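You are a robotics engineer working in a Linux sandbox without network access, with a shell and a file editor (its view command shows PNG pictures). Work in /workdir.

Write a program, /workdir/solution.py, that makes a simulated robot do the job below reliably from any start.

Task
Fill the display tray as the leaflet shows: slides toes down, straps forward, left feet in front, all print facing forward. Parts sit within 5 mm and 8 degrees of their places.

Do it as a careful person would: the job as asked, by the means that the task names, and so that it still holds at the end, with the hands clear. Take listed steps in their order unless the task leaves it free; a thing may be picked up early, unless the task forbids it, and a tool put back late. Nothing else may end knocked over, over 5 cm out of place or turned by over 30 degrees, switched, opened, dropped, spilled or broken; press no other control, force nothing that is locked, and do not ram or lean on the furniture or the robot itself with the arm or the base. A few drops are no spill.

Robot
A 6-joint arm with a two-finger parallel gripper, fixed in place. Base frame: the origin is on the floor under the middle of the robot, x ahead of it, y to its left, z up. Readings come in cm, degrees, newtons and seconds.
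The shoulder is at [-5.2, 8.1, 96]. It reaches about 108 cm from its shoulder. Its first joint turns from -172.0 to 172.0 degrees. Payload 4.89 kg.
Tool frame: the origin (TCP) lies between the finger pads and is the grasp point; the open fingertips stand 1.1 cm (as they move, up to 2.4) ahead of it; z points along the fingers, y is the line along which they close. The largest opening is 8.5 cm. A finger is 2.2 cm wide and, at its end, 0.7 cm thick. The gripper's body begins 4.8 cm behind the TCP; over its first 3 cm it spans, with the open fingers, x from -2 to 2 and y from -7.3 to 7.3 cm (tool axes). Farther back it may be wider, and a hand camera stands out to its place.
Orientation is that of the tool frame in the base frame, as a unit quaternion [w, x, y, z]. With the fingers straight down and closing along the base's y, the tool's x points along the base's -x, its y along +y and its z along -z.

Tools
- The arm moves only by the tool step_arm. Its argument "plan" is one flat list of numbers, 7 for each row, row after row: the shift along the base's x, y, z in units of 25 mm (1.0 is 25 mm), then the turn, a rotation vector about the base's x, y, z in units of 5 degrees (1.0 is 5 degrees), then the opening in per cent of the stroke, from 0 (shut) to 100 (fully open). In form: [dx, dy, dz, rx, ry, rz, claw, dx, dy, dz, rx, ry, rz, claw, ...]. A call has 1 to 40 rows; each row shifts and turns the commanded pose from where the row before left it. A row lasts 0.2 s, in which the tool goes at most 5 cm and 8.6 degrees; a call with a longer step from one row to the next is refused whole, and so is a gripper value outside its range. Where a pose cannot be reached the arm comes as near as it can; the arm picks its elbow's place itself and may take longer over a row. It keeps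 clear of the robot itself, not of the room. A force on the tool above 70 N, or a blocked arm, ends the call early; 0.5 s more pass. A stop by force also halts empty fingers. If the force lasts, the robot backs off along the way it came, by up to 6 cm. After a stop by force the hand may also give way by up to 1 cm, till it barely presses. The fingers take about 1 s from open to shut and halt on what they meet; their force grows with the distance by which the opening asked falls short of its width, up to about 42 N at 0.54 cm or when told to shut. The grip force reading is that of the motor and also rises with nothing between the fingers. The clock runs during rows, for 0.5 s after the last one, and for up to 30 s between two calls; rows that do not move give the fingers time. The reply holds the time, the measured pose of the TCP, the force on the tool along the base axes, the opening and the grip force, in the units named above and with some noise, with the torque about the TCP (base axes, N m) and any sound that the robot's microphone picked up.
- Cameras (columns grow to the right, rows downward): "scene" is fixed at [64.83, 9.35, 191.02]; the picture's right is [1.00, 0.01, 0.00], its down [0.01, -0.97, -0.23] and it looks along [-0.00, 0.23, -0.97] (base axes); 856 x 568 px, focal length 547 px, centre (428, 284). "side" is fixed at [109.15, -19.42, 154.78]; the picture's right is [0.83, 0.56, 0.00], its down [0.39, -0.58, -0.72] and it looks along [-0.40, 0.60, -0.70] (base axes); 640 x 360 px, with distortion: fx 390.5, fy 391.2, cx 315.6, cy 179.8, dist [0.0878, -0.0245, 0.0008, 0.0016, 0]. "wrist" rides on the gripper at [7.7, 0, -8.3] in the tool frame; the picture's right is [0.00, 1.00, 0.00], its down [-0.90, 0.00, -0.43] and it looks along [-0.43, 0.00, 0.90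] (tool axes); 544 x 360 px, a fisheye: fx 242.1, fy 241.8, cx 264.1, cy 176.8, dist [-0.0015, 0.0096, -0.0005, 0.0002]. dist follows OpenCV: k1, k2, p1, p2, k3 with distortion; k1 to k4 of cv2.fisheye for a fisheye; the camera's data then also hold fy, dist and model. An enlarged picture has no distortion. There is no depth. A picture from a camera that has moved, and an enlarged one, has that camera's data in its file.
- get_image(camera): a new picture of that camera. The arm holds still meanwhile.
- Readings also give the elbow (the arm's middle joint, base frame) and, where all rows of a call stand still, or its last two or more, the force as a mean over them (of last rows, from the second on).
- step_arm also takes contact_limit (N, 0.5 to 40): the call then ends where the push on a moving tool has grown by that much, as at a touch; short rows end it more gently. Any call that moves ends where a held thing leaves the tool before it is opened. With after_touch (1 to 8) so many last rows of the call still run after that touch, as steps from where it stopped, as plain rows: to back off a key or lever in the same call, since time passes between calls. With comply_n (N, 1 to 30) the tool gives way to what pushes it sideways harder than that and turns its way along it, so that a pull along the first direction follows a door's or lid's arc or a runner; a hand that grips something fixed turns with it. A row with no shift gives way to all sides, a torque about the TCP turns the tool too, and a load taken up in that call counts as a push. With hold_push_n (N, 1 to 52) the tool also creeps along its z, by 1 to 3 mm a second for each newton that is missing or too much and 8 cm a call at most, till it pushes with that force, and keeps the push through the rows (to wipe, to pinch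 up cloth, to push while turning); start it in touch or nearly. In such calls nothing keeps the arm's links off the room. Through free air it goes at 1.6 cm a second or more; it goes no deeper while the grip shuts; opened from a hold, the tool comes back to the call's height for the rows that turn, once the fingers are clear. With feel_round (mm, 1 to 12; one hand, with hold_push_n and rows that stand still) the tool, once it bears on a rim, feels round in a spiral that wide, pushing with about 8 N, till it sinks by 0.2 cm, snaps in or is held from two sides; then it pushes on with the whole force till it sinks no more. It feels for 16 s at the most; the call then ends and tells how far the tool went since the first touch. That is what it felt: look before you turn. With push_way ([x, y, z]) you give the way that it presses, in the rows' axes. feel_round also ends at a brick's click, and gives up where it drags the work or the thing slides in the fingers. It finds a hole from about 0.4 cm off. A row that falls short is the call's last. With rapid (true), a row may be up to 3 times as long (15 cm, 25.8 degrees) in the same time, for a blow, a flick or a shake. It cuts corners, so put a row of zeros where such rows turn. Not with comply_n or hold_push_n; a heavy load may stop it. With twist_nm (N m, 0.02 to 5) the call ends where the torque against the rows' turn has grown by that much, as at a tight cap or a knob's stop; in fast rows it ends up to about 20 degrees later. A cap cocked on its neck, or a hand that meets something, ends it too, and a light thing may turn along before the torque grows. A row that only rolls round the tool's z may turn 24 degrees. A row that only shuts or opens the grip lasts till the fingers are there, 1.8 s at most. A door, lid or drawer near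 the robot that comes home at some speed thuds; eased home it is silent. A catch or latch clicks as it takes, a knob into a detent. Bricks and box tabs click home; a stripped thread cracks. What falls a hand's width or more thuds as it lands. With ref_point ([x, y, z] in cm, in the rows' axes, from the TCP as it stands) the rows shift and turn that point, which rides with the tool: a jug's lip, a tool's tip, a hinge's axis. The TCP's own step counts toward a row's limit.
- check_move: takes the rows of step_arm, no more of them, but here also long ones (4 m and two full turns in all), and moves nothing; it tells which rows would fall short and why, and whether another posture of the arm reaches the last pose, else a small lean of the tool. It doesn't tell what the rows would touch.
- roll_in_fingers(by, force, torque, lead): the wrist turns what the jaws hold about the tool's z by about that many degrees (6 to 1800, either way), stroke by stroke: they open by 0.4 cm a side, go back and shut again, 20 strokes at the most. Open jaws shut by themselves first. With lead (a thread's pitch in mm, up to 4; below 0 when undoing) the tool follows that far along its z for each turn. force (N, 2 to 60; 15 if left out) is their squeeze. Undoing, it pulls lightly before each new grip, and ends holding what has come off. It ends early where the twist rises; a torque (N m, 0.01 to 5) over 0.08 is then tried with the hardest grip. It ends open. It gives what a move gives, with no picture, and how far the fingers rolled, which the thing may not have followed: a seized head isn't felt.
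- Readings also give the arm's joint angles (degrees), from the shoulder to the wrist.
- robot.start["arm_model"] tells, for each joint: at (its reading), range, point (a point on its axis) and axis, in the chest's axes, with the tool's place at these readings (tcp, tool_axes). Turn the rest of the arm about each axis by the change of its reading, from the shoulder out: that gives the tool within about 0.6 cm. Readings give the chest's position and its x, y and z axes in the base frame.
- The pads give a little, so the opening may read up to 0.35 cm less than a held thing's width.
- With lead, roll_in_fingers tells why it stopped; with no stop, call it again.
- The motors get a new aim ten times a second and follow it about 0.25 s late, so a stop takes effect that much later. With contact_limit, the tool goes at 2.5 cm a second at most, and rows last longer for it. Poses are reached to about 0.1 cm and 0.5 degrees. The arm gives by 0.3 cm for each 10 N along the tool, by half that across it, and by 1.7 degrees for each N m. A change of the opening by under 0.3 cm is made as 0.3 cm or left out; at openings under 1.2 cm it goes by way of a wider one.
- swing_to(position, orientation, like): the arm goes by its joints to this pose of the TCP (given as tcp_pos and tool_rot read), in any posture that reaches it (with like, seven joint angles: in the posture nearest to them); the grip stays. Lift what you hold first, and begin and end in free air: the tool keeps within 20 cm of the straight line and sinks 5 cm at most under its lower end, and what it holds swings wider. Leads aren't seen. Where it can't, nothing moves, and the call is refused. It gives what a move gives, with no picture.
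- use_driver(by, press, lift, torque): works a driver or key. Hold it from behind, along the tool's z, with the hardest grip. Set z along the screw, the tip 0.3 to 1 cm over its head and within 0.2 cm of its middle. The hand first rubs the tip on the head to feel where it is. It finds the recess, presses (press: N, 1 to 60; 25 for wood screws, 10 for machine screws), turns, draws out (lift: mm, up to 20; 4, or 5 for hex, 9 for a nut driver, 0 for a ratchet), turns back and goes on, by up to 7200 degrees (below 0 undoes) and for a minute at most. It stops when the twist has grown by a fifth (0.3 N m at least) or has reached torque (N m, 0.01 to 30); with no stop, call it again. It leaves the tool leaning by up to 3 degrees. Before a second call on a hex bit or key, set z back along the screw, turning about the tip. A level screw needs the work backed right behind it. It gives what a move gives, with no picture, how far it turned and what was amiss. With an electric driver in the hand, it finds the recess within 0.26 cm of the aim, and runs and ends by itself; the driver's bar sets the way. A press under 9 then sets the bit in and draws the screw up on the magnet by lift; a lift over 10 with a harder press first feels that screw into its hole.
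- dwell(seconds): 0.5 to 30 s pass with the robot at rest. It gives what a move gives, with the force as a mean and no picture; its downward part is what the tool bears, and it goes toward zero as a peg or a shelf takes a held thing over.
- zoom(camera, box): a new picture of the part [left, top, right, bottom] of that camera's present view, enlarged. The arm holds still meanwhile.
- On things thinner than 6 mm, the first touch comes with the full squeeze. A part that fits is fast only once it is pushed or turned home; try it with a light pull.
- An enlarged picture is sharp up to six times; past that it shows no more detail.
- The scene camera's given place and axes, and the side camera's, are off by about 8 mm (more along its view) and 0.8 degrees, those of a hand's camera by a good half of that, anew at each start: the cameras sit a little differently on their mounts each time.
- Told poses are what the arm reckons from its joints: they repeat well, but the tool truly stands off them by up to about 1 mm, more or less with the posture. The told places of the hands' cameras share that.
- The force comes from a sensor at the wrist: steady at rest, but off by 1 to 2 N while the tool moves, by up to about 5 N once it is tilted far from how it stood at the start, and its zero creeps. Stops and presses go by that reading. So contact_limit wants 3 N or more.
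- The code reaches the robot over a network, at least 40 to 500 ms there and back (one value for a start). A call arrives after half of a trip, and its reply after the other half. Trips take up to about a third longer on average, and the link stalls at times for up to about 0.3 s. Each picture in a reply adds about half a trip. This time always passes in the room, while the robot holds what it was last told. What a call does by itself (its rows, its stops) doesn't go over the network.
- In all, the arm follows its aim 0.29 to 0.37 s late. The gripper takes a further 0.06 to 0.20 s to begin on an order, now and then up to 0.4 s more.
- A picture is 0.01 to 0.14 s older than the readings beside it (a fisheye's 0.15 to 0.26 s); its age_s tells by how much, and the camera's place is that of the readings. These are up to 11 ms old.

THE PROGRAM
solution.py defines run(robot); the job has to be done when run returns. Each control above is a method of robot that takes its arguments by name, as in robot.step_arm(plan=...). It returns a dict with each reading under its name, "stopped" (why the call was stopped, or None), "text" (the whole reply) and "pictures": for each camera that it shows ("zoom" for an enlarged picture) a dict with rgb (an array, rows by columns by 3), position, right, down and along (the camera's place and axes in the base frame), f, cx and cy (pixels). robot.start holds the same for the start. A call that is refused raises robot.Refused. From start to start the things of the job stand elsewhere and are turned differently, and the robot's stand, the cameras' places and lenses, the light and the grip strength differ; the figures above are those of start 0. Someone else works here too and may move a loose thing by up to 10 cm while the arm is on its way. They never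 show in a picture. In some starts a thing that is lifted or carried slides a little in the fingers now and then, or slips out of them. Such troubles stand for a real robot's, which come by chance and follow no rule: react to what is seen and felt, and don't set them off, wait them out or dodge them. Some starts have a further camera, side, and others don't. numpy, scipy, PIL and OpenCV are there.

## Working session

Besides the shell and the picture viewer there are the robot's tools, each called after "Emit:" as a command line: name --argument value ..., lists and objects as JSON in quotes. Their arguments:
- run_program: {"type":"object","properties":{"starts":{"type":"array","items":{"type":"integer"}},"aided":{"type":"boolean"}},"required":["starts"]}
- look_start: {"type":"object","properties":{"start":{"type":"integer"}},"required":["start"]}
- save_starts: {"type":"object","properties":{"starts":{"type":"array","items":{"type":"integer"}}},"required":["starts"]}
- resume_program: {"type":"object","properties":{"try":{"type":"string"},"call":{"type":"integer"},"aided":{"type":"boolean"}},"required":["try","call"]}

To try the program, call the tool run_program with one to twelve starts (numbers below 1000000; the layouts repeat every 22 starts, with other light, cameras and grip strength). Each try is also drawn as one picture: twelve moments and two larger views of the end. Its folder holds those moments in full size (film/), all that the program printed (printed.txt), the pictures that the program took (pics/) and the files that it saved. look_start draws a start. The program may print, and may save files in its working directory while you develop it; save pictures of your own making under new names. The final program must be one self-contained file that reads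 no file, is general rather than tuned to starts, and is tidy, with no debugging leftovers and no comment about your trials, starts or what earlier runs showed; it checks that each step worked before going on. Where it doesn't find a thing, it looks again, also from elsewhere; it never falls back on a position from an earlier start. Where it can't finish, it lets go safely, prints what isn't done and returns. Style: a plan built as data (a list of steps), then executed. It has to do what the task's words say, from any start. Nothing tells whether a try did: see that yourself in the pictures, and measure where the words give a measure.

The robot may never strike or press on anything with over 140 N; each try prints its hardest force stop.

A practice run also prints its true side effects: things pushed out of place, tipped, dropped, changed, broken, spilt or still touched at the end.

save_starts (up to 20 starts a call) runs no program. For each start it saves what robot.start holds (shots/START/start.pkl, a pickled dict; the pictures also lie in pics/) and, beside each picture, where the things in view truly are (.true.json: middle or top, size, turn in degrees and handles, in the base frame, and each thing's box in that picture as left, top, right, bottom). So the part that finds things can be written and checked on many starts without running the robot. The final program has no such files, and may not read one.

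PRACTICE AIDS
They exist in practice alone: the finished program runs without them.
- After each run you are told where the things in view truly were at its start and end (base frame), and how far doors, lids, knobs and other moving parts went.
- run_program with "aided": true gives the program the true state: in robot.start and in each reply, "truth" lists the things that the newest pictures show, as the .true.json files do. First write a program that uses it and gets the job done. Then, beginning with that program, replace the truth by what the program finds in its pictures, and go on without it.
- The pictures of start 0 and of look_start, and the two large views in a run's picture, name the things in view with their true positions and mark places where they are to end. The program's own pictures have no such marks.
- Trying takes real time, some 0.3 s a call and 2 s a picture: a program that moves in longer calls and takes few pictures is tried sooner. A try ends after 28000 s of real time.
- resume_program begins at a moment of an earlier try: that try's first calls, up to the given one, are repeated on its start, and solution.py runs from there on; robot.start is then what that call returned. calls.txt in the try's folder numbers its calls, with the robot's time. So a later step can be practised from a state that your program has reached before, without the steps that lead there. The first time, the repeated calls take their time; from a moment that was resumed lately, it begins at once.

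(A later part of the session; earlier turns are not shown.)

```bash
cd /workdir; cat src/e_parts.py
```

```text
# ---------------------------------------------------------------------------------------- the tray

def yaw_of(pose):
    return bearing(pose[:3, 0])


def on_table(pose):
    return shift(*at(pose)[:2], TABLE) @ turn(Z, yaw_of(pose))


def face_grip(x, depth, flip=0):
    """The tool's pose on an upright flat thing, with the pads on its faces, depth under its top."""
    return shift(x, 0, -depth) @ DOWN @ turn(Z, flip) @ shift(z=-fingertip(0.3))


def tipped(pose, pivot, grip, spare=0.5):
    """The pose of an upright thing, tipped forward about a point as far as the arm's reach asks."""
    poses = [pose @ shift(*pivot) @ turn(X, angle) @ inv(shift(*pivot)) for angle in range(40)]
    return next((pose for pose in poses if solve_arm(pose @ grip)[1] >= spare), poses[-1])


class Tray(Thing):
    def __init__(self, cell):
        super().__init__(cell, *TRAY_WALLS)

    def look(self, azimuth, pitch, distance, radius, roll=0.0, spot=(0, 0, RIM)):
        return self.cell.look(apply(self.pose, spot), yaw_of(self.pose) + 90 + azimuth, pitch, distance, radius, roll)

    def sight(self, view):
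        """Take the tray's rough pose from a wide view. Returns whether it shows there."""
        middle = at(view.pose) + view.pose[:3, 2] * (TABLE - at(view.pose)[2]) / view.pose[2, 2]
        (score, pose), = scan([view], TRAY_PATTERN, middle, 55, bearing(outward(middle)) + np.arange(-180, 0, 4), 0.6)
        self.locate(pose)
        return score > 0.4

    def calibrate(self):
        """Learn from several views of the tray how the hand's camera is mounted. Returns the views if they fit."""
        camera = self.cell.wrist
        views = [self.look(azimuth, pitch, distance, 20, roll) for azimuth, pitch, distance, roll in
                 ((0, 35, 36, 0), (0, 5, 32, 0), (0, 12, 32, -80), (-70, 35, 32, 0), (70, 35, 32, 0))]
        camera.balance(views)
        (_, pose), = scan(views, TRAY_PATTERN, at(self.pose), 12, yaw_of(self.pose) + np.arange(-20, 21, 2), 0.3)
        error = np.zeros(6)
        for cues, reaches in ((tray_outline, (1.5, 1, 0.6, 0.4, 0.3)), (tray_rim, (0.25, 0.2, 0.15, 0.1, 0.1, 0.1))):
            numbers, share = adjust(views, cues, lambda v, view: inv(view.told @ nudge(error + v[6:])) @ pose @ nudge(v),
                                    ON_TABLE + (0.5, 0.5, 0.9, 0.6, 0.6, 0.6), reaches)
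            pose, error = pose @ nudge(numbers), error + numbers[6:]
        self.locate(pose)
        if share > 0.45:
            camera.error = error
            return views

    def track(self, *views):
        """Bring the pose up to date. Returns False if the tray is not about where it was."""
        boxes = [box for thing in self.cell.things if thing.base in (self, self.cell.arm) for box in thing.boxes(self.pose)]

        rough = fit(views, unhidden(tray_outline, boxes), self.pose, (0.5, 0.5, 0, 0, 0, 2), (0.8, 0.5, 0.3))[0]
        pose, share = max((fit(views, unhidden(tray_rim, boxes), start, (0.2, 0.2, 0, 0, 0, 1), (0.25, 0.15, 0.1, 0.1))
                           for start in (self.pose, rough)), key=lambda item: item[1])
        if share > 0.3:
            self.locate(pose)
        return share > 0.3

    def find(self):
        """Look where the tray was last seen, then round that place from other sides."""
        if self.track(self.look(0, 5, 30, 19)):
            return
        last = self.pose
        for azimuth in (0, 40, -40):
            views = [self.look(azimuth, pitch, 44, 30) for pitch in (5, 35)]
            for _, pose in scan(views, TRAY_PATTERN, at(last), 22, yaw_of(last) + np.arange(-46, 47, 2), 0.3, 2):
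                self.locate(fit(views, tray_outline, pose, ON_TABLE, (1.5, 1, 0.6))[0])
                if self.track(self.look(0, 5, 30, 19)):
                    return
                self.locate(last)
        raise Trouble("the tray is not to be found")

    def drag(self, way):
        """Take the tray by its front wall and slide it over the table."""
        cell, wall = self.cell, shift(0, WALL / 2 - TRAY_Y, RIM) @ face_grip(0, 2.2)
        cell.travel(shift(z=5) @ self.pose @ wall, 2.4)
        if not self.track(cell.snap(apply(self.pose, (0, 0, RIM)), 25)) or cell.lower(self.pose @ wall) > 0.5:
            raise Trouble("the fingers did not get onto the tray's wall")
        cell.arm.grip(0)
        cell.go(straight(cell.arm.pose, shift(*way) @ cell.arm.pose, 0.4))
        self.locate(shift(*way) @ self.pose)
        cell.arm.grip(2.4)
        cell.rise(6)
        self.find()


# --------------------------------------------------------------------------------------- the parts

class Part(Thing):
    """A thing that is found, taken, put on its seat and looked at there."""

    stages = ()                                  # paths of (height over the seat, aim behind it), each after a look
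    ends = (-1, 0.5)                             # between which heights over its end a path has to stop
    tolerance = (0.45, 0.45, 0.5, 7)             # along its own axes, and in degrees

    def __init__(self, cell, name, host, seat, *bounds):
        super().__init__(cell, *bounds)
        self.name, self.host, self.seat = name, host, seat

    @property
    def grip(self):
        return inv(self.local)

    @property
    def target(self):
        return self.host.pose @ self.seat

    def ease(self):
        return 0.0

    def find(self):
        """Look where the part was last seen, then wider and from other sides."""
        if self.pose is not None and self.examine(self.pose):
            return
        for views in self.cell.lookouts(self):
            if any(self.examine(pose) for pose in self.candidates(views)):
                return
        raise Trouble(f"the {self.name} is not to be found")

    def goal(self, height, behind=0.0):
        return shift(*(height * Z + behind * self.host.pose[:3, 1])) @ self.target @ self.grip

    @property
    def entry(self):
        return self.goal(*self.stages[0][0])

    def bring(self):
        self.cell.travel(drawn_in(self.entry, 0.5))

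    def put(self):
        self.bring()
        self.feed()
        self.let_go(self.release, self.target, self.host)

    def feed(self):
        """Lower the part to its seat. Where it catches, lift it, look again and aim a little aside."""
        cell = self.cell
        for aside in (0, 0, -0.1, 0.1):
            for stage in self.stages:
                self.align()
                start, *path = (self.goal(height, behind + aside) for height, behind in stage)
                cell.arm.settle(start)
                if not self.ends[0] < cell.lower(*path) < self.ends[1]:
                    break
            else:
                return
            cell.rise((at(self.entry) - at(cell.arm.pose))[2], 1.0)
        raise Trouble(f"the {self.name} catches on its way in")

    def let_go(self, gap, pose, base=None):
        self.cell.arm.grip(gap)
        self.locate(pose, base)
        self.cell.rise(6.5)

    def sits(self):
        """Look at the part on its seat, and tell whether it sits well."""
        tray = self.cell.tray
        spot = np.maximum(apply(inv(tray.pose), at(self.target)), (-99, -99, RIM))
        views = [tray.look(*angles, 28, 18, spot=spot) for angles in self.checks]
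        if not tray.track(*views):
            tray.find()
            views = [tray.look(*angles, 28, 18, spot=spot) for angles in self.checks]
        pose, share = self.measure(views)
        self.locate(pose, self.host if share > 0.3 else None)
        error = inv(self.target) @ pose
        return share > 0.3 and all(np.r_[abs(at(error)), norm(rotation_vector(error))] < self.tolerance)


class Upright(Part):
    """A flat part that stands upright in a holder and is pinched by its faces."""

    checks = ((0, 5), (25, 45))
    release = 1.8
    play = (0.05, 0.2, 0.05, 0, 0.3, 0.5)        # how far it may seem to lie off its grip

    def __init__(self, cell, name, host, seat, half, height, holder):
        super().__init__(cell, name, host, seat, ((-half, -0.2, -height), (half, 0.2, 0)))
        self.half, self.height, self.holder = half, height, holder

    def take(self):
        cell, grip = self.cell, self.hold
        if self.base is None:
            self.find()
        fingers = at(grip @ shift(z=fingertip(0.3)))
        cell.travel(tipped(shift(z=4.5) @ self.pose, fingers, grip) @ grip, self.gap)
        pose, share = fit([cell.snap(at(self.pose), 9)], self.cues, self.pose, (0.1, 0.5, 0, 0, 0, 1), (0.4, 0.3, 0.2, 0.12))
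        if share < 0.4:
            self.locate(self.pose)
            raise Trouble(f"the {self.name} has moved")
        if cell.lower(tipped(pose, fingers, grip) @ grip) > 0.5:
            raise Trouble(f"the fingers met something over the {self.name}")
        pose = tipped(pose, (0, -1.8, TABLE - at(pose)[2]), grip, 1.3)
        cell.go(straight(cell.arm.pose, pose @ grip, 0.5, 1.5))
        off = apply(inv(pose), at(cell.arm.pose)) - at(grip)
        cell.arm.grip(0)
        depth = 3.0 if self.base is None else self.stages[0][0][0]
        self.base, self.local = cell.arm, inv(shift(off[0], 0, off[2]) @ grip)
        cell.go(straight(cell.arm.pose, cell.arm.pose @ shift(z=-depth), 1.0))

    def align(self):
        """Measure the held part and its host in one picture, so that the camera's errors cancel."""
        view = self.cell.snap(at(self.pose) - self.height * Z, 30)
        if not self.host.track(view):
            raise Trouble(f"the place of the {self.name} has moved")
        local, share = fit([view], self.cues, self.local, self.play, (0.3, 0.2, 0.12, 0.08), held=True)
        self.local = local if share > 0.4 else self.local

    def measure(self, views):
        return fit(views, self.seated_cues, self.target, (0.5, 0.5, 0.5, 4, 4, 4))


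class Divider(Upright):
    def __init__(self, cell, name, seat, half, holder):
        super().__init__(cell, name, cell.tray, seat @ shift(z=FLOOR + DIVIDER_HEIGHT), half, DIVIDER_HEIGHT, holder)
        self.cues, self.seated_cues = divider_cues(half), divider_cues(half, 2)

    def examine(self, pose):
        views = [self.cell.look(at(pose) - Z, yaw_of(pose) + azimuth, *rest) for azimuth, *rest in self.looks]
        (_, pose), = scan(views, divider_pattern(self.half), at(pose), 1.6, yaw_of(pose) + np.arange(-4, 4.1, 0.5), 0.07)
        pose, share = fit(views, self.cues, pose @ shift(z=STAND + self.height), (1, 1, 0, 0, 0, 3), (0.5, 0.3, 0.2, 0.12, 0.12))
        if share > 0.6:
            self.stand(pose)
        return share > 0.6


class LongDivider(Divider):
    looks = ((90, 40, 27, 17), (90, 0, 27, 17))
    hold, gap = face_grip(3.4, 2.5), 2.5
    stages = ([(11.4, 0), (6.6, 0)], [(6.6, 0), (-0.1, 0)])
    tolerance = (0.45, 0.3, 0.5, 1.5)

    def candidates(self, views):
        poses = [pose for _, pose in scan(views, divider_pattern(LONG), at(self.host.pose), 35, np.arange(180), 0.14, 3)]
        return [pose @ turn(Z, 0 if pose[:3, 1] @ outward(at(pose)) > 0 else 180) @ shift(z=STAND + self.height)
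                for pose in poses]

    def stand(self, pose):
        self.locate(pose)
        self.holder.locate(on_table(pose))


class ShortDivider(Divider):
    looks = ((-80, 35, 24, 11), (0, 5, 22, 11))
    hold, gap = face_grip(-2.5, 2.2), 1.8
    stages = ([(11.4, 0), (-0.1, 0)],)

    def __init__(self, cell, name, column, rack):
        super().__init__(cell, name, shift(column * COLUMN, DIVIDER_Y) @ turn(Z, 90), SHORT, rack)
        self.in_rack = shift(0, -column * RACK_PITCH, STAND + DIVIDER_HEIGHT)

    def racked(self):
        return [part for part in self.cell.things if isinstance(part, ShortDivider) and part.base is None]

    def candidates(self, views):
        pattern = divider_pattern(SHORT, [at(part.in_rack)[1] for part in self.racked()])
        yaws = yaw_of(self.host.pose) + np.arange(-10, 150, 2)
        return [pose @ self.in_rack for _, pose in scan(views, pattern, at(self.host.pose), 60, yaws, 0.14, 3)]

    def stand(self, pose):
        self.holder.locate(pose @ inv(self.in_rack))
        for part in self.racked():
            part.locate(self.holder.pose @ part.in_rack)


class Header(Upright):
    hold, gap = face_grip(0, 2.8), 4.0
    cues = seated_cues = staticmethod(header_cues)
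    tolerance = (0.45, 0.7, 0.45, 5)
    stages = ([(6.4, -0.2), (5.0, -0.2)], [(5.0, 0.08), (-0.1, 0.08)])

    def __init__(self, cell, name, stand):
        super().__init__(cell, name, cell.tray, shift(0, SLOT_Y, SLOT_FLOOR + HEADER_HEIGHT), HEADER, HEADER_HEIGHT, stand)

    def candidates(self, views):
        yaws = yaw_of(self.host.pose) + np.arange(-70, 70, 2)
        return [pose @ shift(z=STAND + self.height) for _, pose in scan(views, HEADER_PATTERN, at(self.host.pose), 40, yaws, 0.3)]

    def stand(self, pose):
        self.locate(pose)
        self.holder.locate(on_table(pose))

    def examine(self, pose):
        views = [self.cell.look(at(pose) - 5 * Z, yaw_of(pose) + azimuth, pitch, 34, 19) for azimuth, pitch in ((75, 50), (110, 25))]
        (_, pose), = scan(views, HEADER_PATTERN, at(pose), 3, yaw_of(pose) + np.arange(-6, 7, 1), 0.2)
        pose, share = fit(views, header_cues, pose @ shift(z=STAND + self.height), (1, 1, 0.1, 2, 0, 4), (1, 0.7, 0.5, 0.3, 0.2, 0.12))
        if share > 0.55:
            self.stand(pose)
        return share > 0.55

    def goal(self, height, behind=0.0):
        return tipped(super().goal(height, behind) @ self.local, -self.height * Z, self.grip) @ self.grip

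    def bring(self):
        """Lift the card and come in from behind, over the back wall."""
        foot = self.pose @ shift(z=-self.height)
        start = shift(z=at(foot)[2] - TABLE) @ on_table(foot)
        end = self.target @ shift(0, 0.6, 7 - self.height)
        above = shift(z=max(0, at(end)[2] - at(start)[2])) @ start
        self.cell.go([tipped(foot @ shift(z=self.height), -self.height * Z, self.grip, 0.8) @ self.grip
                      for foot in straight(start, above, 1.5) + straight(above, end, 1.5, 3)])


class Clip(Upright):
    hold, gap = face_grip(0, 0.75), 2.4
    stages = ([(3.4, -0.3), (2.15, -0.3), (2.15, 0.12), (1.3, 0.12)],)
    checks, release = ((0, 50),), 1.3
    ends = (-1, 0.3)
    play = (0.3, 0.2, 0.3, 0, 4, 1)

    def __init__(self, cell, name, colour, seat, rail):
        super().__init__(cell, name, cell.tray, seat @ shift(z=CLIP_BLOCK), CLIP_HALF, 3.0, rail)
        self.colour = colour
        self.cues = self.seated_cues = clip_cues(colour)

    def candidates(self, views):
        yaws = yaw_of(self.cell.tray.pose) + np.arange(-90, 90, 10)
        (_, star), = scan(views, clip_pattern("red", CLIP_ON_RAIL), at(self.cell.tray.pose), 45, yaws, 0.2)
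        self.holder.locate(star @ shift(-2 * RAIL_PITCH))
        return [star @ shift(z=CLIP_ON_RAIL)]

    def stand(self, pose):
        self.locate(pose)

    def examine(self, pose):
        cell, rail, pattern = self.cell, self.holder.pose, clip_pattern(self.colour, CLIP_ON_RAIL)
        views = [cell.look(at(rail) + 3 * Z, yaw_of(rail) + 90, 45, 26, 19)]
        (score, pose), = scan(views, pattern, at(rail), 16, yaw_of(rail) + np.arange(-24, 25, 6), 0.15)
        if score < 0.6:
            return False
        views.append(cell.look(at(pose) + 4 * Z, yaw_of(pose) + 180, 12, 18, 6))
        (_, pose), = scan(views, pattern, at(pose), 1.5, yaw_of(pose) + np.arange(-9, 10, 3), 0.1)
        pose, share = fit(views, self.cues, pose @ shift(z=CLIP_ON_RAIL), (1, 1, 0, 0, 0, 6), (0.4, 0.3, 0.2, 0.12, 0.12))
        if share > 0.45:
            self.locate(pose)
            self.holder.locate(on_table(pose) @ shift(apply(inv(pose), at(rail))[0]))
        return share > 0.45

    def align(self):
        close = self.cell.snap(at(self.pose) - 2 * Z, 6)
        if not self.host.track(close, self.cell.snap(at(self.pose), 30)):
            raise Trouble(f"the place of the {self.name} has moved")
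        local, share = fit([close], self.cues, self.local, self.play, (0.4, 0.3, 0.2, 0.12, 0.08), held=True)
        self.local = local if share > 0.4 else self.local

    def measure(self, views):
        return fit(views, lambda eye: [(self.colour, CLIP_FACE)], self.target, (0.7, 0, 0.7, 0, 4, 0),
                   (1.4, 0.8, 0.5, 0.3, 0.2, 0.12))


class Star(Clip):
    """The header leans either way in its slot, so the star's long leg first pushes it to the back."""

    hold = face_grip(0, -1.4)
    stages = ([(3.4, -0.7), (2.15, -0.7), (2.15, 0.45), (1.0, 0.45), (-0.7, 0.15)],)
    ends = (0.3, 1.2)
    checks, tolerance = ((0, 50),), (0.45, 0.7, 0.45, 8)

    def __init__(self, cell, name, rail):
        super().__init__(cell, name, "red", shift(STAR_X, SLOT_Y, SLOT_FLOOR + HEADER_HEIGHT), rail)
        self.bounds = np.array([((-STAR_RADIUS, -0.35, -3), (STAR_RADIUS, 0.35, STAR_MIDDLE + STAR_RADIUS))])

    def goal(self, height, behind=0.0):
        return tipped(super().goal(height, behind) @ self.local, -2.2 * Z, self.grip) @ self.grip

    def measure(self, views):
        return fit(views, self.cues, self.target, (0.7, 0.1, 0.7, 0, 4, 0), (1.4, 0.8, 0.5, 0.3, 0.2, 0.12))
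```

```bash
cd /workdir; cat src/f_slides.py src/g_job.py
```

```text
# -------------------------------------------------------------------------------------- the slides

@dataclass(eq=False)
class Hold:
    """A way to take a slide across its sole: the tool's pose, the opening, and the slide's width there."""
    pose: np.ndarray
    gap: float
    width: float


def side_hold(y, tilt, roll, flip, gap, width):
    """Tilted toward the toe and rolled to one side, with the fingers' corners just over the table."""
    axes = turn(Y, roll) @ turn(X, tilt) @ DOWN @ turn(Z, 90 + flip)
    tips = [corners((-1.1, -g / 2 - 0.7, fingertip(g)), (1.1, g / 2 + 0.7, fingertip(g))) for g in (gap, 0.6 * width)]
    pose = axes @ shift(z=-fingertip(0.6 * width))
    return Hold(shift(0, y, 0.3 - apply(pose, np.vstack(tips))[:, 2].min()) @ pose, gap, width)


HEEL_HOLDS = [side_hold(-4.6, tilt, 0, 0, 6.0, 4.3) for tilt in (45, 52, 40)]
CARRY_HOLDS = [side_hold(1.0, tilt, roll, flip, 7.4, 5.55) for roll in (0, 20, -20)
               for tilt in (0, 15, -15, 30, -30, 40, -40) for flip in (0, 180)]


class Slide(Part):
    """A slide is stood up by its heel. Where the hand can't get at the heel, it is first laid elsewhere."""

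    stages = ([(16, -0.35), (4, -0.35), (1.8, -0.05), (-0.1, -0.05)],)
    ends, release = (-1, 0.8), 5.8
    checks = ((0, 5), (50, 40))
    tolerance = (0.6, 0.7, 0.6, 8)

    def __init__(self, cell, name, colour, foot):
        seat = shift(COLUMNS[colour], SOLE_Y[foot], FLOOR + 7.45) @ turn(X, -90) @ turn(Y, 180)
        super().__init__(cell, name, cell.tray, seat, ((-2.3, -7.45, 0), (2.3, -1.3, 2)),
                         ((-2.9, -1.3, 0), (2.9, 4.1, 4.8)), ((-2.8, 4.1, 0), (2.8, 7.45, 2.4)))
        self.colour, self.foot, self.cues = colour, foot, slide_cues(colour, foot)
        self.hold = self.spot = None

    def candidates(self, views):
        found = scan(views, slide_pattern(self.colour), at(self.host.pose), 60, np.arange(0, 180, 6), 0.4, 3)
        return [pose for score, pose in found if score > 0.5]

    def examine(self, pose):
        """Look at the slide of this colour that lies there, and read which foot it is."""
        view = self.cell.look_down(at(pose) + 2 * Z, 25, 12)
        (score, pose), = scan([view], slide_pattern(self.colour), at(pose), 4, np.arange(0, 180, 5), 0.3)
        pose, _ = max((fit([view], self.cues, pose @ turn(Z, k), ON_TABLE) for k in (0, 180)), key=lambda item: item[1])
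        match = read_foot(view, pose)
        slide = self.cell.parts[f"{self.colour} {max(match, key=match.get)} slide"]
        if score < 0.6 or match[slide.foot] < 0.55:
            return False
        slide.locate(fit([view], slide.cues, pose, ON_TABLE, (0.3, 0.2, 0.12))[0])
        return slide is self

    def room(self, hold, pose):
        return min(self.cell.room(shift(z=z) @ pose @ hold.pose, hold.gap, self) for z in (0, 2.5, 5))

    def ranked(self, holds, pose, least):
        """The holds for which the hand has room, best first."""
        rooms = [min(self.room(hold, pose), 1.2) - 0.01 * k for k, hold in enumerate(holds)]
        return [holds[k] for k in np.argsort(rooms)[::-1] if rooms[k] > least]

    def ease(self):
        if self.pose is None:
            return -99
        return 2 if self.ranked(HEEL_HOLDS, self.pose, 0.5) else min(1, max(self.room(h, self.pose) for h in CARRY_HOLDS))

    def suits(self, spot, holds):
        return any(all(self.room(hold, spot @ turn(Z, swing)) > 1.2 for swing in (-5, 5)) for hold in holds)

    def choose_hold(self):
        """The hold, and the spot to lay the slide on if it can't go to the tray with that hold."""
        if self.base is self.host:
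            return HEEL_HOLDS[0], None
        self.find()
        for hold in self.ranked(HEEL_HOLDS, self.pose, 0.5):
            return hold, None
        bare = self.cell.bare_spots(self)
        for least, next_holds in product((0.3, -0.3), (HEEL_HOLDS[:1], CARRY_HOLDS[:2])):
            suits = cache(lambda k: self.suits(bare[k], next_holds))
            for hold, k in product(self.ranked(CARRY_HOLDS, self.pose, least), range(len(bare))):
                if suits(k) and self.room(hold, bare[k]) > 0.8:
                    return hold, bare[k]
        raise Trouble(f"the hand has no room to take the {self.name}")

    def take(self):
        cell, (hold, self.spot) = self.cell, self.choose_hold()
        cell.travel(drawn_in(shift(z=6) @ self.pose @ hold.pose), hold.gap)
        if self.base is None:
            pose, share = fit([cell.snap(at(self.pose), 12)], self.cues, self.pose, (0.5, 0.5, 0, 0, 0, 3))
            if share < 0.25 or norm(at(pose) - at(self.pose)) > 0.7:
                raise Trouble(f"the {self.name} has moved")
        if cell.lower(self.pose @ hold.pose, limit=6) > 0.5:
            raise Trouble(f"the fingers met something over the {self.name}")
        height = 6 if self.base is None else 16
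        self.hold = hold
        self.locate(self.pose, cell.arm)
        cell.arm.grip(0)
        cell.rise(height)
        self.sight()

    def sight(self, radius=12):
        """Measure how the slide, squeezed as it is, lies in the fingers. Returns the view."""
        view = self.cell.snap(apply(self.pose, (0, 1 + radius - 12, 2)), radius)
        squeeze = self.grip @ np.diag([1, self.cell.arm.width / self.hold.width, 1, 1]) @ self.local
        parts = [apply(squeeze, part) for part in SLIDE_PARTS[self.foot]]
        local, share = fit([view], lambda eye: [(self.colour, outline(parts, eye))], self.local,
                           (0.2, 0.6, 0.05, 4, 1, 2), held=True)
        self.local = local if share > 0.5 else self.local
        return view

    def align(self):
        if not self.host.track(self.sight(20)):
            raise Trouble(f"the place of the {self.name} has moved")

    def put(self):
        if self.spot is None:
            return super().put()
        self.cell.travel(drawn_in(shift(z=5) @ self.spot @ self.grip, 0.5))
        self.sight()
        self.cell.lower(shift(z=0.05) @ self.spot @ self.grip, limit=4)
        self.let_go(self.hold.gap, self.spot)

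    def measure(self, views):
        middle = apply(self.seat, (0, 0, 2.36))[:2]

        def cues(eye):
            marks = outline(SLIDE_PARTS[self.foot], eye)
            points, eye = apply(self.seat, marks[:, :3]), apply(self.seat, eye)
            at_rim = points + (eye - points) * np.maximum(RIM - points[:, 2:], 0) / (eye[2] - points[:, 2:])
            return [(self.colour, marks[np.all(abs(at_rim[:, :2] - middle) < (3.1, 2.55), axis=1)])]
        return fit(views, cues, self.target, (0.4, 0.3, 0.4, 4, 4, 4))


# ----------------------------------------------------------------------------------------- the job

class Job(Cell):
    """The tray, the parts and the steps that fill it."""

    def __init__(self, robot):
        super().__init__(robot)
        self.tray = Tray(self)
        self.unknown = Thing(self, ((-130, -130, 0), (130, 130, 18)))
        self.unknown.locate(shift(z=TABLE))
        self.leaflet = Thing(self, *LEAFLET_BOUNDS)
        self.overview = []
        long_stand, header_stand = (Thing(self, ((-10, -1.8, 0), (10, 1.8, 2.5))) for _ in range(2))
        rack = Thing(self, ((-5.6, -5.4, 0), (5.6, 5.4, 2.5)))
        rail = Thing(self, ((-14, -2, 0), (14, 2, 1)), ((-14, -0.4, 0), (14, 0.4, CLIP_ON_RAIL)))
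        header = Header(self, "header", header_stand)
        parts = [LongDivider(self, "long divider", shift(0, DIVIDER_Y), LONG, long_stand), header,
                 Star(self, "star", rail)]
        parts += [ShortDivider(self, f"{side} short divider", column, rack) for side, column in SHORT_SIDES.items()]
        parts += [Slide(self, f"{colour} {foot} slide", colour, foot) for colour in COLUMNS for foot in SOLE_Y]
        parts += [Clip(self, f"{colour} clip", colour, shift(x, WALL / 2 - TRAY_Y, RIM), rail)
                  for colour, x in COLUMNS.items()]
        self.parts = {part.name: part for part in parts}

    def find_tray(self):
        for azimuth in (None, 0, 45, 90, -45, -90):
            view = self.look_overhead() if azimuth is None else self.look_down(SHOULDER + 70 * heading(azimuth) - 22 * Z, 48, 40)
            self.overview = self.tray.sight(view) and self.tray.calibrate()
            if self.overview:
                return
        raise Trouble("the tray is not to be found")

    def look_round(self, azimuth=0, pitch=12):
        return [self.tray.look(azimuth, pitch, 46, 34, spot=(x, 0, 2)) for x in (30, 0, -30)]

    def lookouts(self, part):
        """Fresh sets of views in which to look for a part."""
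        if part.pose is not None:
            spot = at(on_table(part.pose))
            yield [self.look(spot, bearing(outward(spot)), pitch, 42, 28) for pitch in (5, 35)]
        for azimuth, pitch in ((0, 12), (25, 35)):
            self.overview = self.look_round(azimuth, pitch)
            yield self.overview

    def survey(self):
        self.overview += self.look_round()
        for name in ("header", "long divider", "middle short divider", "star"):
            self.parts[name].stand(self.parts[name].candidates(self.overview)[0])
        yaws = yaw_of(self.tray.pose) + np.arange(-24, 25, 3)
        self.leaflet.locate(scan(self.overview, LEAFLET_PATTERN, apply(self.tray.pose, (36, 20, 0)), 14, yaws, 0.5)[0][1])
        self.unknown.locate(None)
        spots = [(slide, pose) for slide in (self.parts[f"{colour} left slide"] for colour in COLUMNS)
                 for pose in slide.candidates(self.overview)[:2]]
        for slide, pose in sorted(spots, key=lambda spot: -bearing(outward(at(spot[1])))):
            slide.examine(pose)
        for colour in COLUMNS:
            self.parts[f"{colour} clip"].locate(self.parts["star"].pose)

    def bare_spots(self, slide):
        """Poses, nearest first, at which a slide would lie on bare table."""
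        half, step, centre = 120, 0.5, at(self.tray.pose)
        table = sum(plan_view(self.overview, name, shift(*centre), half, step)[0] for name in ("wood", *COLUMNS))
        taken = cv2.erode(cv2.blur(np.minimum(table, 1).astype(np.float32), (4, 4)), np.ones((4, 4))) < 0.55
        points = centre + step * (grid(range(2 * half + 1), range(2 * half + 1), [half + 1])[:, [1, 0, 2]] - half)
        taken |= distance_to(points, self.obstacles(slide)).reshape(taken.shape) < 0.6
        spots = []
        for swing in range(-165, 181, 15):
            footprint = np.zeros((41, 41), np.uint8)
            cv2.fillConvexPoly(footprint, np.int32(cv2.boxPoints(((20.5, 20.5), (7 / step, 16.5 / step), yaw_of(self.tray.pose) + swing))), 1)
            bare = cv2.dilate(taken.astype(np.uint8), footprint, borderValue=1)[::4, ::4] == 0
            for point in points.reshape(*taken.shape, 3)[::4, ::4][bare]:
                pose = shift(*point[:2], TABLE) @ turn(Z, yaw_of(self.tray.pose) + swing)
                spots.append((norm(at(pose) - at(slide.pose)) + abs(swing) / 8, pose))
        return [pose for _, pose in sorted(spots, key=lambda item: item[0])]

    def draw_tray_near(self):
        """Slide the tray toward the robot if the header or the star could not be reached in their places."""
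        parts = self.parts["header"], self.parts["star"]
        for _ in range(3):
            lack = 0.6 - min(solve_arm(shift(z=part.stages[-1][0][0]) @ part.target @ part.hold)[1] for part in parts)
            if lack <= 0:
                return
            boxes = self.obstacles(self.tray, self.parts["long divider"], self.parts["long divider"].holder)
            ways = [(lack + 0.4) / np.cos(np.radians(a)) * heading(bearing(outward(at(self.tray.pose))) + 180 + a) for a in (0, 12, -12, 24, -24)]
            self.tray.drag(max(ways, key=lambda way: min(2.5, distance_to(apply(shift(*way) @ self.tray.pose, self.tray.points(1.5)), boxes).min())))
        raise Trouble("the tray stays out of reach")

    def install(self, *names):
        """Put these parts in their places, the easiest first."""
        waiting = [self.parts[name] for name in names]
        while waiting:
            part = max(waiting, key=lambda part: part.ease())
            self.install_part(part)
            waiting.remove(part)

    def install_part(self, part):
        reason = "it does not sit well"
        for _ in range(TRIES):
            try:
                if not self.held:
                    part.take()
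                part.put()
                if part.base is part.host and part.sits():
                    return
            except Trouble as trouble:
                reason = trouble
                self.recover()
        raise Trouble(f"{part.name}: {reason}")

    def recover(self):
        """After a trouble: note whether the fingers still hold something, get clear, and find the tray again."""
        part = self.held
        if part and self.arm.grip(0) < 0.15:
            part.locate(on_table(part.pose))
        self.arm.follow([drawn_in(pose) for pose in straight(self.arm.pose, shift(z=6) @ self.arm.pose, 1.5)])
        self.tray.find()

    def give_up(self):
        """Set down whatever the fingers hold, on bare table, and lift the hand clear."""
        part = self.held
        if part:
            lowest = apply(part.pose, part.points(3))[:, 2].min()
            way = next((at(spot) - at(part.pose) for spot in self.bare_spots(part)), np.zeros(3))
            with suppress(Trouble):
                self.travel(drawn_in(shift(*way[:2], TABLE + 4 - lowest) @ self.arm.pose))
            self.lower(shift(z=TABLE - apply(part.pose, part.points(3))[:, 2].min()) @ self.arm.pose)
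            part.locate(part.pose)
            self.arm.grip(STROKE)
        with suppress(Trouble):
            self.rise(10)


TRIES = 6
PLAN = [
    ("find the tray", Job.find_tray, []),
    ("find the parts", Job.survey, []),
    ("long divider", Job.install, ["long divider"]),
    ("tray within reach", Job.draw_tray_near, []),
    ("short dividers", Job.install, [f"{side} short divider" for side in SHORT_SIDES]),
    ("right feet in the back row", Job.install, [f"{colour} right slide" for colour in COLUMNS]),
    ("left feet in the front row", Job.install, [f"{colour} left slide" for colour in COLUMNS]),
    ("size clips", Job.install, [f"{colour} clip" for colour in COLUMNS]),
    ("header", Job.install, ["header"]),
    ("star", Job.install, ["star"]),
]


def run(robot):
    job = Job(robot)
    for number, (title, action, arguments) in enumerate(PLAN):
        try:
            action(job, *arguments)
        except Trouble as trouble:
            job.give_up()
            print(f"Stopped: {trouble}. Not done: {', '.join(step[0] for step in PLAN[number:])}.")
            return
    print("The tray is filled.")
```

```bash
cd /workdir; for f in wrap drop collect collect2 hunt1 drops lib rv st; do echo "#### $f"; cat dev/$f.py; done; cat dev/ev.sh; ls runs | tr '\n' ' '
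```

```text
#### wrap


# ---- development logging
import pickle as _pk, sys as _sys, time as _tm, traceback as _tb
np.set_printoptions(suppress=True,linewidth=220,precision=2)
_LOG=open('log.txt','w'); _ST=dict(n=0,views=[],truth={},job=None,clock=0,fits=[],rel=None,sits=[])
def _p(*a): print(f"[{_ST['n']} {_ST['clock']:.0f}s]",*a,file=_LOG,flush=True)
def _d(a,b): d=inv(b)@a; return np.r_[at(d),rotation_vector(d)].round(2)
def _who(k=2):
    f=_sys._getframe(k); out=[]
    while f and len(out)<2:
        if f.f_code.co_name not in ('g','fit','scan','<genexpr>','<listcomp>','_tinit','<lambda>','_vinit'): out.append(f.f_code.co_name)
        f=f.f_back
    return '<'.join(out)
def _truth(T):
    j=_ST['job']; H=j and j.held
    for t in T or []:
        v=np.r_[t['centre'],t['yaw'],t['tilt']]; nm=t['name']
        if H and norm(v[:3]-apply(H.pose,H.bounds.mean((0,1))))<2.5 and (getattr(H,'colour','divider') in nm):
            if _ST['rel'] is None or _ST['rel'][0] is not H: _ST['rel']=(H,None)
            rel=np.r_[apply(inv(j.arm.pose),v[:3]),v[4]-np.degrees(np.arccos(np.clip(H.pose[2,2],-1,1)))]
            if _ST['rel'][1] is not None and (norm(rel[:3]-_ST['rel'][1][:3])>.22): _p('   SLIP',H.name,_ST['rel'][1],rel)
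            _ST['rel']=(H,rel); _p('   held',nm[:12],'centre err',apply(inv(H.pose),v[:3])-(H.bounds.max((0,1))+H.bounds.min((0,1)))/2,'tilt err',round(rel[3]))
            _ST['truth'].pop(nm,None); continue
        if 'short' in nm: continue
        o=_ST['truth'].get(nm)
        ch=o is not None and (norm(v[:3]-o[:3])>.25 or abs(v[3:]-o[3:]).max()>2)
        if ch: _p('   MOVED' if norm(v[:3]-o[:3])>1.5 else '   truth',nm[:14],v,'from',o)
        if o is None or ch: _ST['truth'][nm]=v
    if not H: _ST['rel']=None
class _Robot:
    def __init__(s,r): s._r=r; s.start=r.start; s.Refused=r.Refused
    def __getattr__(s,n):
        def f(**k):
            r=getattr(s._r,n)(**k); _ST['n']+=1; _ST['clock']=r.get('clock',_ST['clock'])
            if r.get('stopped'): _p('   STOP',r['stopped'][11:15],'touch' if 'changed by as' in r['stopped'] else r['stopped'][15:80],r.get('wrist_force'),'w',r['width'])
            if n=='step_arm' and not r.get('stopped') and ('short' in r['text'] or 'reach' in r['text']): _p('   SHORT',r['text'][:400].replace('\n',' '))
            if n=='zoom': _ST['tr']=r.get('truth'); _truth(r.get('truth'))
            return r
        return f
_vi=View.__init__
def _vinit(s,picture,camera,tool=None,gap=None):
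    _vi(s,picture,camera,tool,gap); s.k=len(_ST['views'])
    _ST['views'].append(dict(n=_ST['n'],pic={k:v for k,v in picture.items() if k!='rgb'},tool=tool,gap=gap,truth=_ST.get('tr'),who=_who(3),tray=None if _ST['job'] is None else _ST['job'].tray.pose))
View.__init__=_vinit
_fit=fit
def fit(views,cues,pose,spread,*a,**k):
    r=_fit(views,cues,pose,spread,*a,**k); _p('  fit',_who(),[v.k for v in views],_d(r[0],pose),round(r[1],2))
    _ST['fits'].append(dict(who=_who(),n=_ST['n'],part=_ST.get('part'),share=r[1],views=[v.k for v in views],start=pose,pose=r[0],held=k.get('held',False),marks=[cues(at(inv(inv(v.pose)@(v.tool@r[0] if k.get('held') else r[0])))) for v in views])); return r
_scan=scan
def scan(*a,**k):
    r=_scan(*a,**k); _p('  scan',_who(),a[1][0][0],[(round(s,2),at(p)[:2].round(1).tolist(),round(yaw_of(p))) for s,p in r]); return r
def _trace(cls,name,show):
    f=getattr(cls,name)
    def g(s,*a,**k):
        r=f(s,*a,**k); _p(' ',name,_who(),show(s,a,r)); return r
    g.__name__=name; setattr(cls,name,g)
_trace(Cell,'lower',lambda s,a,r:f'left {r:.2f} off {_d(s.arm.pose,a[-1])} F {s.arm.force} w {s.arm.width}')
_trace(Arm,'grip',lambda s,a,r:f'{a[0]:.1f} -> {r}')
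_trace(Slide,'choose_hold',lambda s,a,r:f'heel {HEEL_HOLDS.index(r[0])}' if r[1] is None else f'carry {CARRY_HOLDS.index(r[0])} room {s.room(r[0],s.pose):.1f} to {_d(r[1],s.cell.tray.pose)[[0,1,5]]}')
def _sat(s,a,r):
    T=[t for t in _ST.get('tr') or [] if norm(np.array(t['centre'])-apply(s.pose,(s.bounds.max((0,1))+s.bounds.min((0,1)))/2))<1.5 and getattr(s,'colour','divider') in t['name']]
    c=apply(inv(s.cell.tray.pose),np.array(T[0]['centre'])) if T else None
    return f"{s.name} {r} err {_d(s.pose,s.target)} true {c} {T and (round(T[0]['yaw']-yaw_of(s.cell.tray.pose)),T[0]['tilt'])}"
_trace(Part,'sits',_sat)
_ji=Job.__init__
def _jinit(s,robot): _ji(s,robot); _ST['job']=s
Job.__init__=_jinit
_ti=Trouble.__init__
def _tinit(s,*a): _ti(s,*a); _p('TROUBLE',a,_who())
Trouble.__init__=_tinit
def _save():
    j=_ST['job']; ix=lambda b: None if b is None else -1 if b is j.arm else j.things.index(b)
    _pk.dump(dict(things=[(ix(t.base),t.local) for t in j.things],cam=(j.wrist.error,j.wrist.gain),overview=[v.k for v in j.overview],gap=j.arm.gap),open(f'state_{_ST["n"]:04d}.pkl','wb'))
_ip=Job.install_part
def _ipart(job,part): _p('STEP',part.name); _ST['part']=part.name; _save(); return _ip(job,part)
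Job.install_part=_ipart
_run=run
def run(robot):
    t0=_tm.process_time()
    try: _run(_Robot(robot))
    except Exception: _p(_tb.format_exc()); print(_tb.format_exc()[-600:])
    _p('END cpu',round(_tm.process_time()-t0)); j=_ST['job']
    _pk.dump(dict(views=_ST['views'],fits=_ST['fits'],cam=(j.wrist.error,j.wrist.gain,j.overhead.error,j.overhead.gain),things=[(getattr(t,'name',None),t.pose) for t in j.things]),open('dev.pkl','wb'))
#### drop


# ---- fault injection: let a held part fall at a chosen row
import random as _rnd
_DR=dict(left=None,rng=_rnd.Random())
_ga=_Robot.__getattr__
def _ga2(s,n):
    f=_ga(s,n)
    if n!='step_arm': return f
    def g(**k):
        j=_ST['job']; rows=np.array(k['plan']).reshape(-1,7)
        if _DR['left'] is None or not j or not j.held or j.arm.gap>0: return f(**k)
        moving=np.flatnonzero(abs(rows[:,:6]).sum(1)>0)
        if _DR['left']>=len(moving): _DR['left']-=len(moving); return f(**k)
        i=moving[_DR['left']]; _DR['left']=None
        rows=np.vstack([rows,np.zeros((3,7))])[:i+3][:40]; rows[i:,6]=min(100,100*(j.arm.width+1.6)/STROKE)
        r=dict(f(plan=rows.ravel().tolist())); r['stopped']='stopped in row: the held thing left the tool'
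        _p('INJECT',j.held.name,'at',apply(inv(j.tray.pose),at(j.held.pose))); return r
    return g
_Robot.__getattr__=_ga2
#### collect


def _collect(job,names):
    out=[]
    for name,lo,hi in names:
        part=job.parts[name]; _p('STEP',name); _ST['part']=name
        try:
            if lo is None: job.install_part(part); continue
            _DR['left']=_DR['rng'].randint(lo,hi)
            part.take(); part.put()
            if _DR['left'] is not None: _DR['left']=None; _p('NODROP')
        except EmptyHand:
            pose=part.pose; part.locate(pose); job.arm.grip(STROKE); job.rise(8); _save(); n=_ST['n']
            mid=apply(pose,part.bounds.mean((0,1))); spot=np.r_[mid[:2],TABLE+5]; k0=len(_ST['views'])
            for az,pitch in ((-100,38),(-45,42),(0,5),(45,42),(100,38)): job.look(spot,bearing(outward(spot))+az,pitch,40,24)
            out.append(dict(name=name,pose=pose,n=n,views=list(range(k0,len(_ST['views'])))))
            _pk.dump(out,open('drops.pkl','wb'))
        except Trouble: 
            _DR['left']=None
            if job.held: job.give_up()
            job.arm.grip(STROKE); job.rise(8)
_CARDS=[('long divider',2,19),('left short divider',2,28),('middle short divider',2,28),('right short divider',2,28),('header',2,18),('pink clip',2,16),('star',2,22)]
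PLAN[2:]=[('x',_collect,[_CARDS])]
#### collect2
_L=[(n,None,None) for n in ('long divider','left short divider','middle short divider','right short divider')]
_L+=[(f'{c} right slide',3,26) for c in ('pink','orange')]+[('green right slide',None,None)]+[(f'{c} left slide',3,30) for c in ('pink','green','purple')]+[('purple right slide',16,34)]
_L+=[(f'{c} clip',3,15) for c in ('pink','green','orange')]+[('star',4,20)]
PLAN[2:]=[('x',_collect,[_L])]
#### hunt1
exec(open('/workdir/dev/drops.py').read().split("if __name__=='__main__':\n    ims")[0])
class FakeRobot:
    start=dict(tool_rot=[0,0,1,0],tcp_pos=[19,41,108],width=8.5,wrist_force=[0,0,0],stopped=None)
def job_at(run,st,n):
    S=pickle.load(open(f'/workdir/runs/{run:03d}_start{st}/state_{n:04d}.pkl','rb')); j=Job(FakeRobot())
    for t,(b,l) in zip(j.things,S['things']): t.base=None if b is None else j.arm if b==-1 else j.things[b]; t.local=l
    return j
def card_marks(half,height,slots,step):
    m=[edge((-half,0,z),(half,0,z),out,step) for z,out in ((0,Z),(-height,-Z))]+[edge((s*half,0,0),(s*half,0,-height),s*X,step) for s in (-1,1)]
    m+=[edge((x,0,a),(x,0,b),X,1.5) for x,a,b in slots]
    return np.vstack(m)
def model(name):
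    if 'long' in name: return [[('plain',grid([-12,-8.5,-3.4,3.4,8.5,12],[0],[-1.2,-4.7,-8.3]))]],card_marks(LONG,9.5,[(x,0,-4.8) for x in (-6.8,0,6.8)],3.3)
    if 'short' in name: return [[('plain',grid([-4.2,-1.6,1.6,4.2],[0],[-1.2,-3.5,-6,-8.3]))]],card_marks(SHORT,9.5,[(0,-4.7,-9.5)],2.2)
    if 'header' in name:
        x=[-12,-7,-2.3,2.3,7,12]
        m=np.vstack([card_marks(HEADER,16.55,[],3.5)]+[edge((s*12,0,0),(s*13.3,0,-1.3),Z,0.9) for s in (-1,1)])
        return [[('plain',grid(x,[0],[-1.4,-6,-10.6,-15.2]))],[('grey',grid([-11.5,-9,9,11.5],[0],[-1.4,-4,-6.8])),('blue',grid(x,[0],[-11,-15.2]))]],m
def one(a):
    run,i,pat=a; st,e,view,D=list(drops(run,pat))[i]; j=job_at(run,st,e['n']); part=j.parts[e['name']]
    views=[view(k) for k in e['views']]; T=views[2].m['truth']
    tt=[t for v in views for t in v.m['truth'] if 'tray' in t['name']]
    if tt and norm(np.array(tt[0]['centre'][:2])-at(j.tray.pose)[:2])>.5: j.tray.locate(tpose(tt[0]))
    mid=apply(e['pose'],part.bounds.mean((0,1))); t=time.time()
    looks,marks=model(e['name']); H=Hunt(views,j.obstacles(part),looks[-1],looks[0],marks); t1=time.time()-t
    low=apply(e['pose'],part.points(3))[:,2].min()-TABLE; R=H.best([shift(z=-k*low)@e['pose'] for k in (0.3,0.6,0.9,1.2)],3); c=apply(R[0][1],part.bounds.mean((0,1)))
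    tr=[t for v in views for t in v.m['truth'] if e['name'].split()[-2:][0] in t['name'] and 'divider' in t['name']]
    tr=min(tr,key=lambda t:norm(t['centre']-c)) if tr else None
    txt=f"{i} {st} {e['name'][:8]} {np.array([s for s,_ in R])} err {tr and (c-tr['centre']).round(1)} tilt {np.degrees(np.arccos(R[0][1][2,2])):.0f}/{tr and tr['tilt']} t {t1:.0f} {time.time()-t:.0f}"
    dense=np.vstack([marks+np.c_[marks[:,3:6]*k,np.zeros((len(marks),6))] for k in np.arange(-1,1.1,.2)*(marks[1,0]-marks[0,0])/2*.7])
    im=show(views[1 if 'short' not in e['name'] else 2],[(lambda eye:[('',dense)],R[0][1])],0.7,260); cv2.putText(im,str(i),(5,16),0,0.55,(0,255,255),2)
    return txt,im
if __name__=='__main__':
    from multiprocessing import Pool
    cv2.setNumThreads(1)
    run,pat=int(sys.argv[1]),sys.argv[2]; idx=[int(a) for a in sys.argv[3:]] or range(len(list(drops(run,pat))))
    with Pool(os.cpu_count()) as P: out=P.map(one,[(run,i,pat) for i in idx],1)
    print('\n'.join(t for t,_ in out)); mont([im for _,im in out],'/workdir/v/a.png',6)
#### drops
exec(open('/workdir/dev/rv.py').read().split("if __name__")[0])
np.set_printoptions(suppress=True,precision=2,linewidth=200)
import os
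def drops(run,pat=''):
    for d in sorted(glob.glob(f'/workdir/runs/{run:03d}_start*'),key=lambda d:int(d.split('start')[1])):
        if not os.path.exists(d+'/drops.pkl'): continue
        st=int(d.split('start')[1]); D,view=load(run,st)
        for e in pickle.load(open(d+'/drops.pkl','rb')):
            if re.search(pat,e['name']): yield st,e,view,D
import re
if __name__=='__main__':
    ims=[]
    for st,e,view,D in drops(int(sys.argv[1]),sys.argv[2]):
        v=view(e['views'][int(sys.argv[3])]); im=show(v,[],float(sys.argv[4])); cv2.putText(im,f"{st} {e['name'][:6]}",(5,16),0,0.55,(0,255,255),2); ims.append(im)
    mont(ims,'/workdir/v/a.png',int(sys.argv[5]))
#### lib
import sys,glob
sys.path.insert(0,'/workdir/dev')
exec(''.join(open(f).read() for f in sorted(glob.glob('/workdir/src/[a-z]_*.py'))))
from ds import *
import json,time
def truth(s): return json.load(open(f'/workdir/shots/{s}/pics/000_scene.true.json'))['things']
def tpose(t,z=None): c=t['centre']; return shift(c[0],c[1],74 if z is None else c[2]+z)@turn(Z,t['yaw'])
def th(T,n): return [t for t in T if n in t['name']]
def diff(a,b): d=inv(b)@a; return np.r_[at(d),rotation_vector(d)].round(2)
def views(s,err=None):
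    D=data(s); cam=Camera(); sc=Camera(); V={}
    for d in D: V.setdefault(d['tag'],[]).append(View(d['pic'],sc) if d['tag']=='scene' else View(d['pic'],cam,d['tool'],8.5))
    cam.balance(V['tray']); sc.balance(V['scene'])
    try: cam.error=np.load(f'/workdir/dev/he_{s}.npy') if err is None else err
    except FileNotFoundError: pass
    return V
def show(view,items,sc=1,crop=None,flip=True,gain=1):
    im=cv2.resize(np.clip(view.rgb[...,::-1]*gain*(.6+.4*view.free[...,None]),0,255).astype(np.uint8),None,fx=sc,fy=sc,interpolation=cv2.INTER_CUBIC); allp=[]
    for cues,pose in items:
        loc=inv(view.pose)@pose
        for k,(n,m) in enumerate(cues(at(inv(loc)))):
            for u,v in (view.pixels(apply(loc,m[:,:3]))+.5)*sc-.5:
                if abs(u)<5000 and abs(v)<5000: cv2.circle(im,(int(u*16),int(v*16)),9,[(0,255,255),(255,255,0),(0,0,255)][k%3],-1,cv2.LINE_AA,4); allp.append((u,v))
    if crop:
        c=np.clip(np.median(allp,0),crop//2,np.array(im.shape[1::-1])-crop//2).astype(int); im=im[c[1]-crop//2:c[1]+crop//2,c[0]-crop//2:c[0]+crop//2]
    return np.ascontiguousarray(im[::-1,::-1]) if flip and view.tool is not None else im
#### rv
# usage: rv.py RUN START cols scale crop k k k ...   (views, with the overlays of the last fit using them)
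exec(open('/workdir/dev/lib.py').read())
import pickle
from mont import mont
def load(run,start):
    d=f'/workdir/runs/{int(run):03d}_start{start}'
    D=pickle.load(open(d+'/dev.pkl','rb')); fs=sorted(glob.glob(d+'/pics/*_zoom.png'),key=lambda f:int(f.split('/')[-1].split('_')[0]))
    fs=fs[len(fs)-len(D['views']):]
    cam=Camera(*D['cam'][:2]); sc=Camera(*D['cam'][2:])
    def view(k):
        m=D['views'][k]; pic=dict(m['pic'],rgb=cv2.imread(fs[k])[...,::-1])
        v=View(pic,sc) if m['tool'] is None else View(pic,cam,m['tool'],m['gap']); v.m=m; return v
    return D,view
if __name__=='__main__':
    run,start,cols,sc,crop=sys.argv[1:6]; D,view=load(run,start); ims=[]
    for a in sys.argv[6:]:
        plain=a.endswith('p'); k=int(a.rstrip('p')); v=view(k); items=[]; last={}
        for f in D['fits']:
            if k in f['views']: last[f['who']]=f
        for f in ([] if plain else last.values()):
            items.append((lambda eye,f=f:f['marks'][f['views'].index(k)],v.tool@f['pose'] if f['held'] else f['pose']))
        im=show(v,items,float(sc),int(crop) if items else None); cv2.putText(im,f"{k} n{v.m['n']}",(5,20),0,0.6,(0,255,255),2); ims.append(im)
    mont(ims,'/workdir/v/a.png',int(cols))
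#### st
exec(open('/workdir/dev/rv.py').read().split("if __name__")[0])
np.set_printoptions(suppress=True,precision=2,linewidth=200)
class FakeRobot:
    start=dict(tool_rot=[0,0,1,0],tcp_pos=[19,41,108],width=8.5,wrist_force=[0,0,0],stopped=None)
def state(run,start,n):
    D,view=load(run,start); S=pickle.load(open(f'/workdir/runs/{int(run):03d}_start{start}/state_{n:04d}.pkl','rb'))
    j=Job(FakeRobot())
    for t,(b,l) in zip([t for t in j.things if t is not j.leaflet or int(run)>15],S['things']): t.base=None if b is None else j.arm if b==-1 else [t for t in j.things if t is not j.leaflet or int(run)>15][b]; t.local=l
    j.wrist.error,j.wrist.gain=S['cam']; j.overview=[view(k) for k in S['overview']]
    return j,D,view
# usage: ev.sh RUN [pattern]
for r in runs/$(printf %03d $1)_start*; do echo "== $r"; grep -E "${2:-\] STEP|TROUBLE|MOVED|SLIP|STOP|\]   sits|choose_hold|END|Error}" $r/log.txt | sed 's/install_part<_ipart//; s/take<install_part//' | cut -c1-170; done
002_start0 003_start5 004_start5 005_start5 006_start5 007_start5 008_start5 009_start1 009_start12 009_start16 009_start2 009_start3 009_start6 009_start7 009_start9 010_start1 010_start3 010_start5 011_start1 011_start3 011_start5 012_start1 013_start1 014_start5 015_start1 015_start3 015_start5 016_start0 016_start15 016_start2 016_start5 016_start6 016_start7 017_start0 017_start10 017_start11 017_start12 017_start2 017_start4 017_start8 017_start9 018_start1 018_start13 018_start14 018_start16 018_start18 018_start3 018_start6 018_start8 019_start1 019_start13 019_start18 019_start3 
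```

```bash
cd /workdir; python3 dev/drops.py 18 "divider|header" 1 0.62 6; python3 -c "
import cv2;print(cv2.imread('v/a.png').shape)"
```

```text
(2022, 2022, 3)
```

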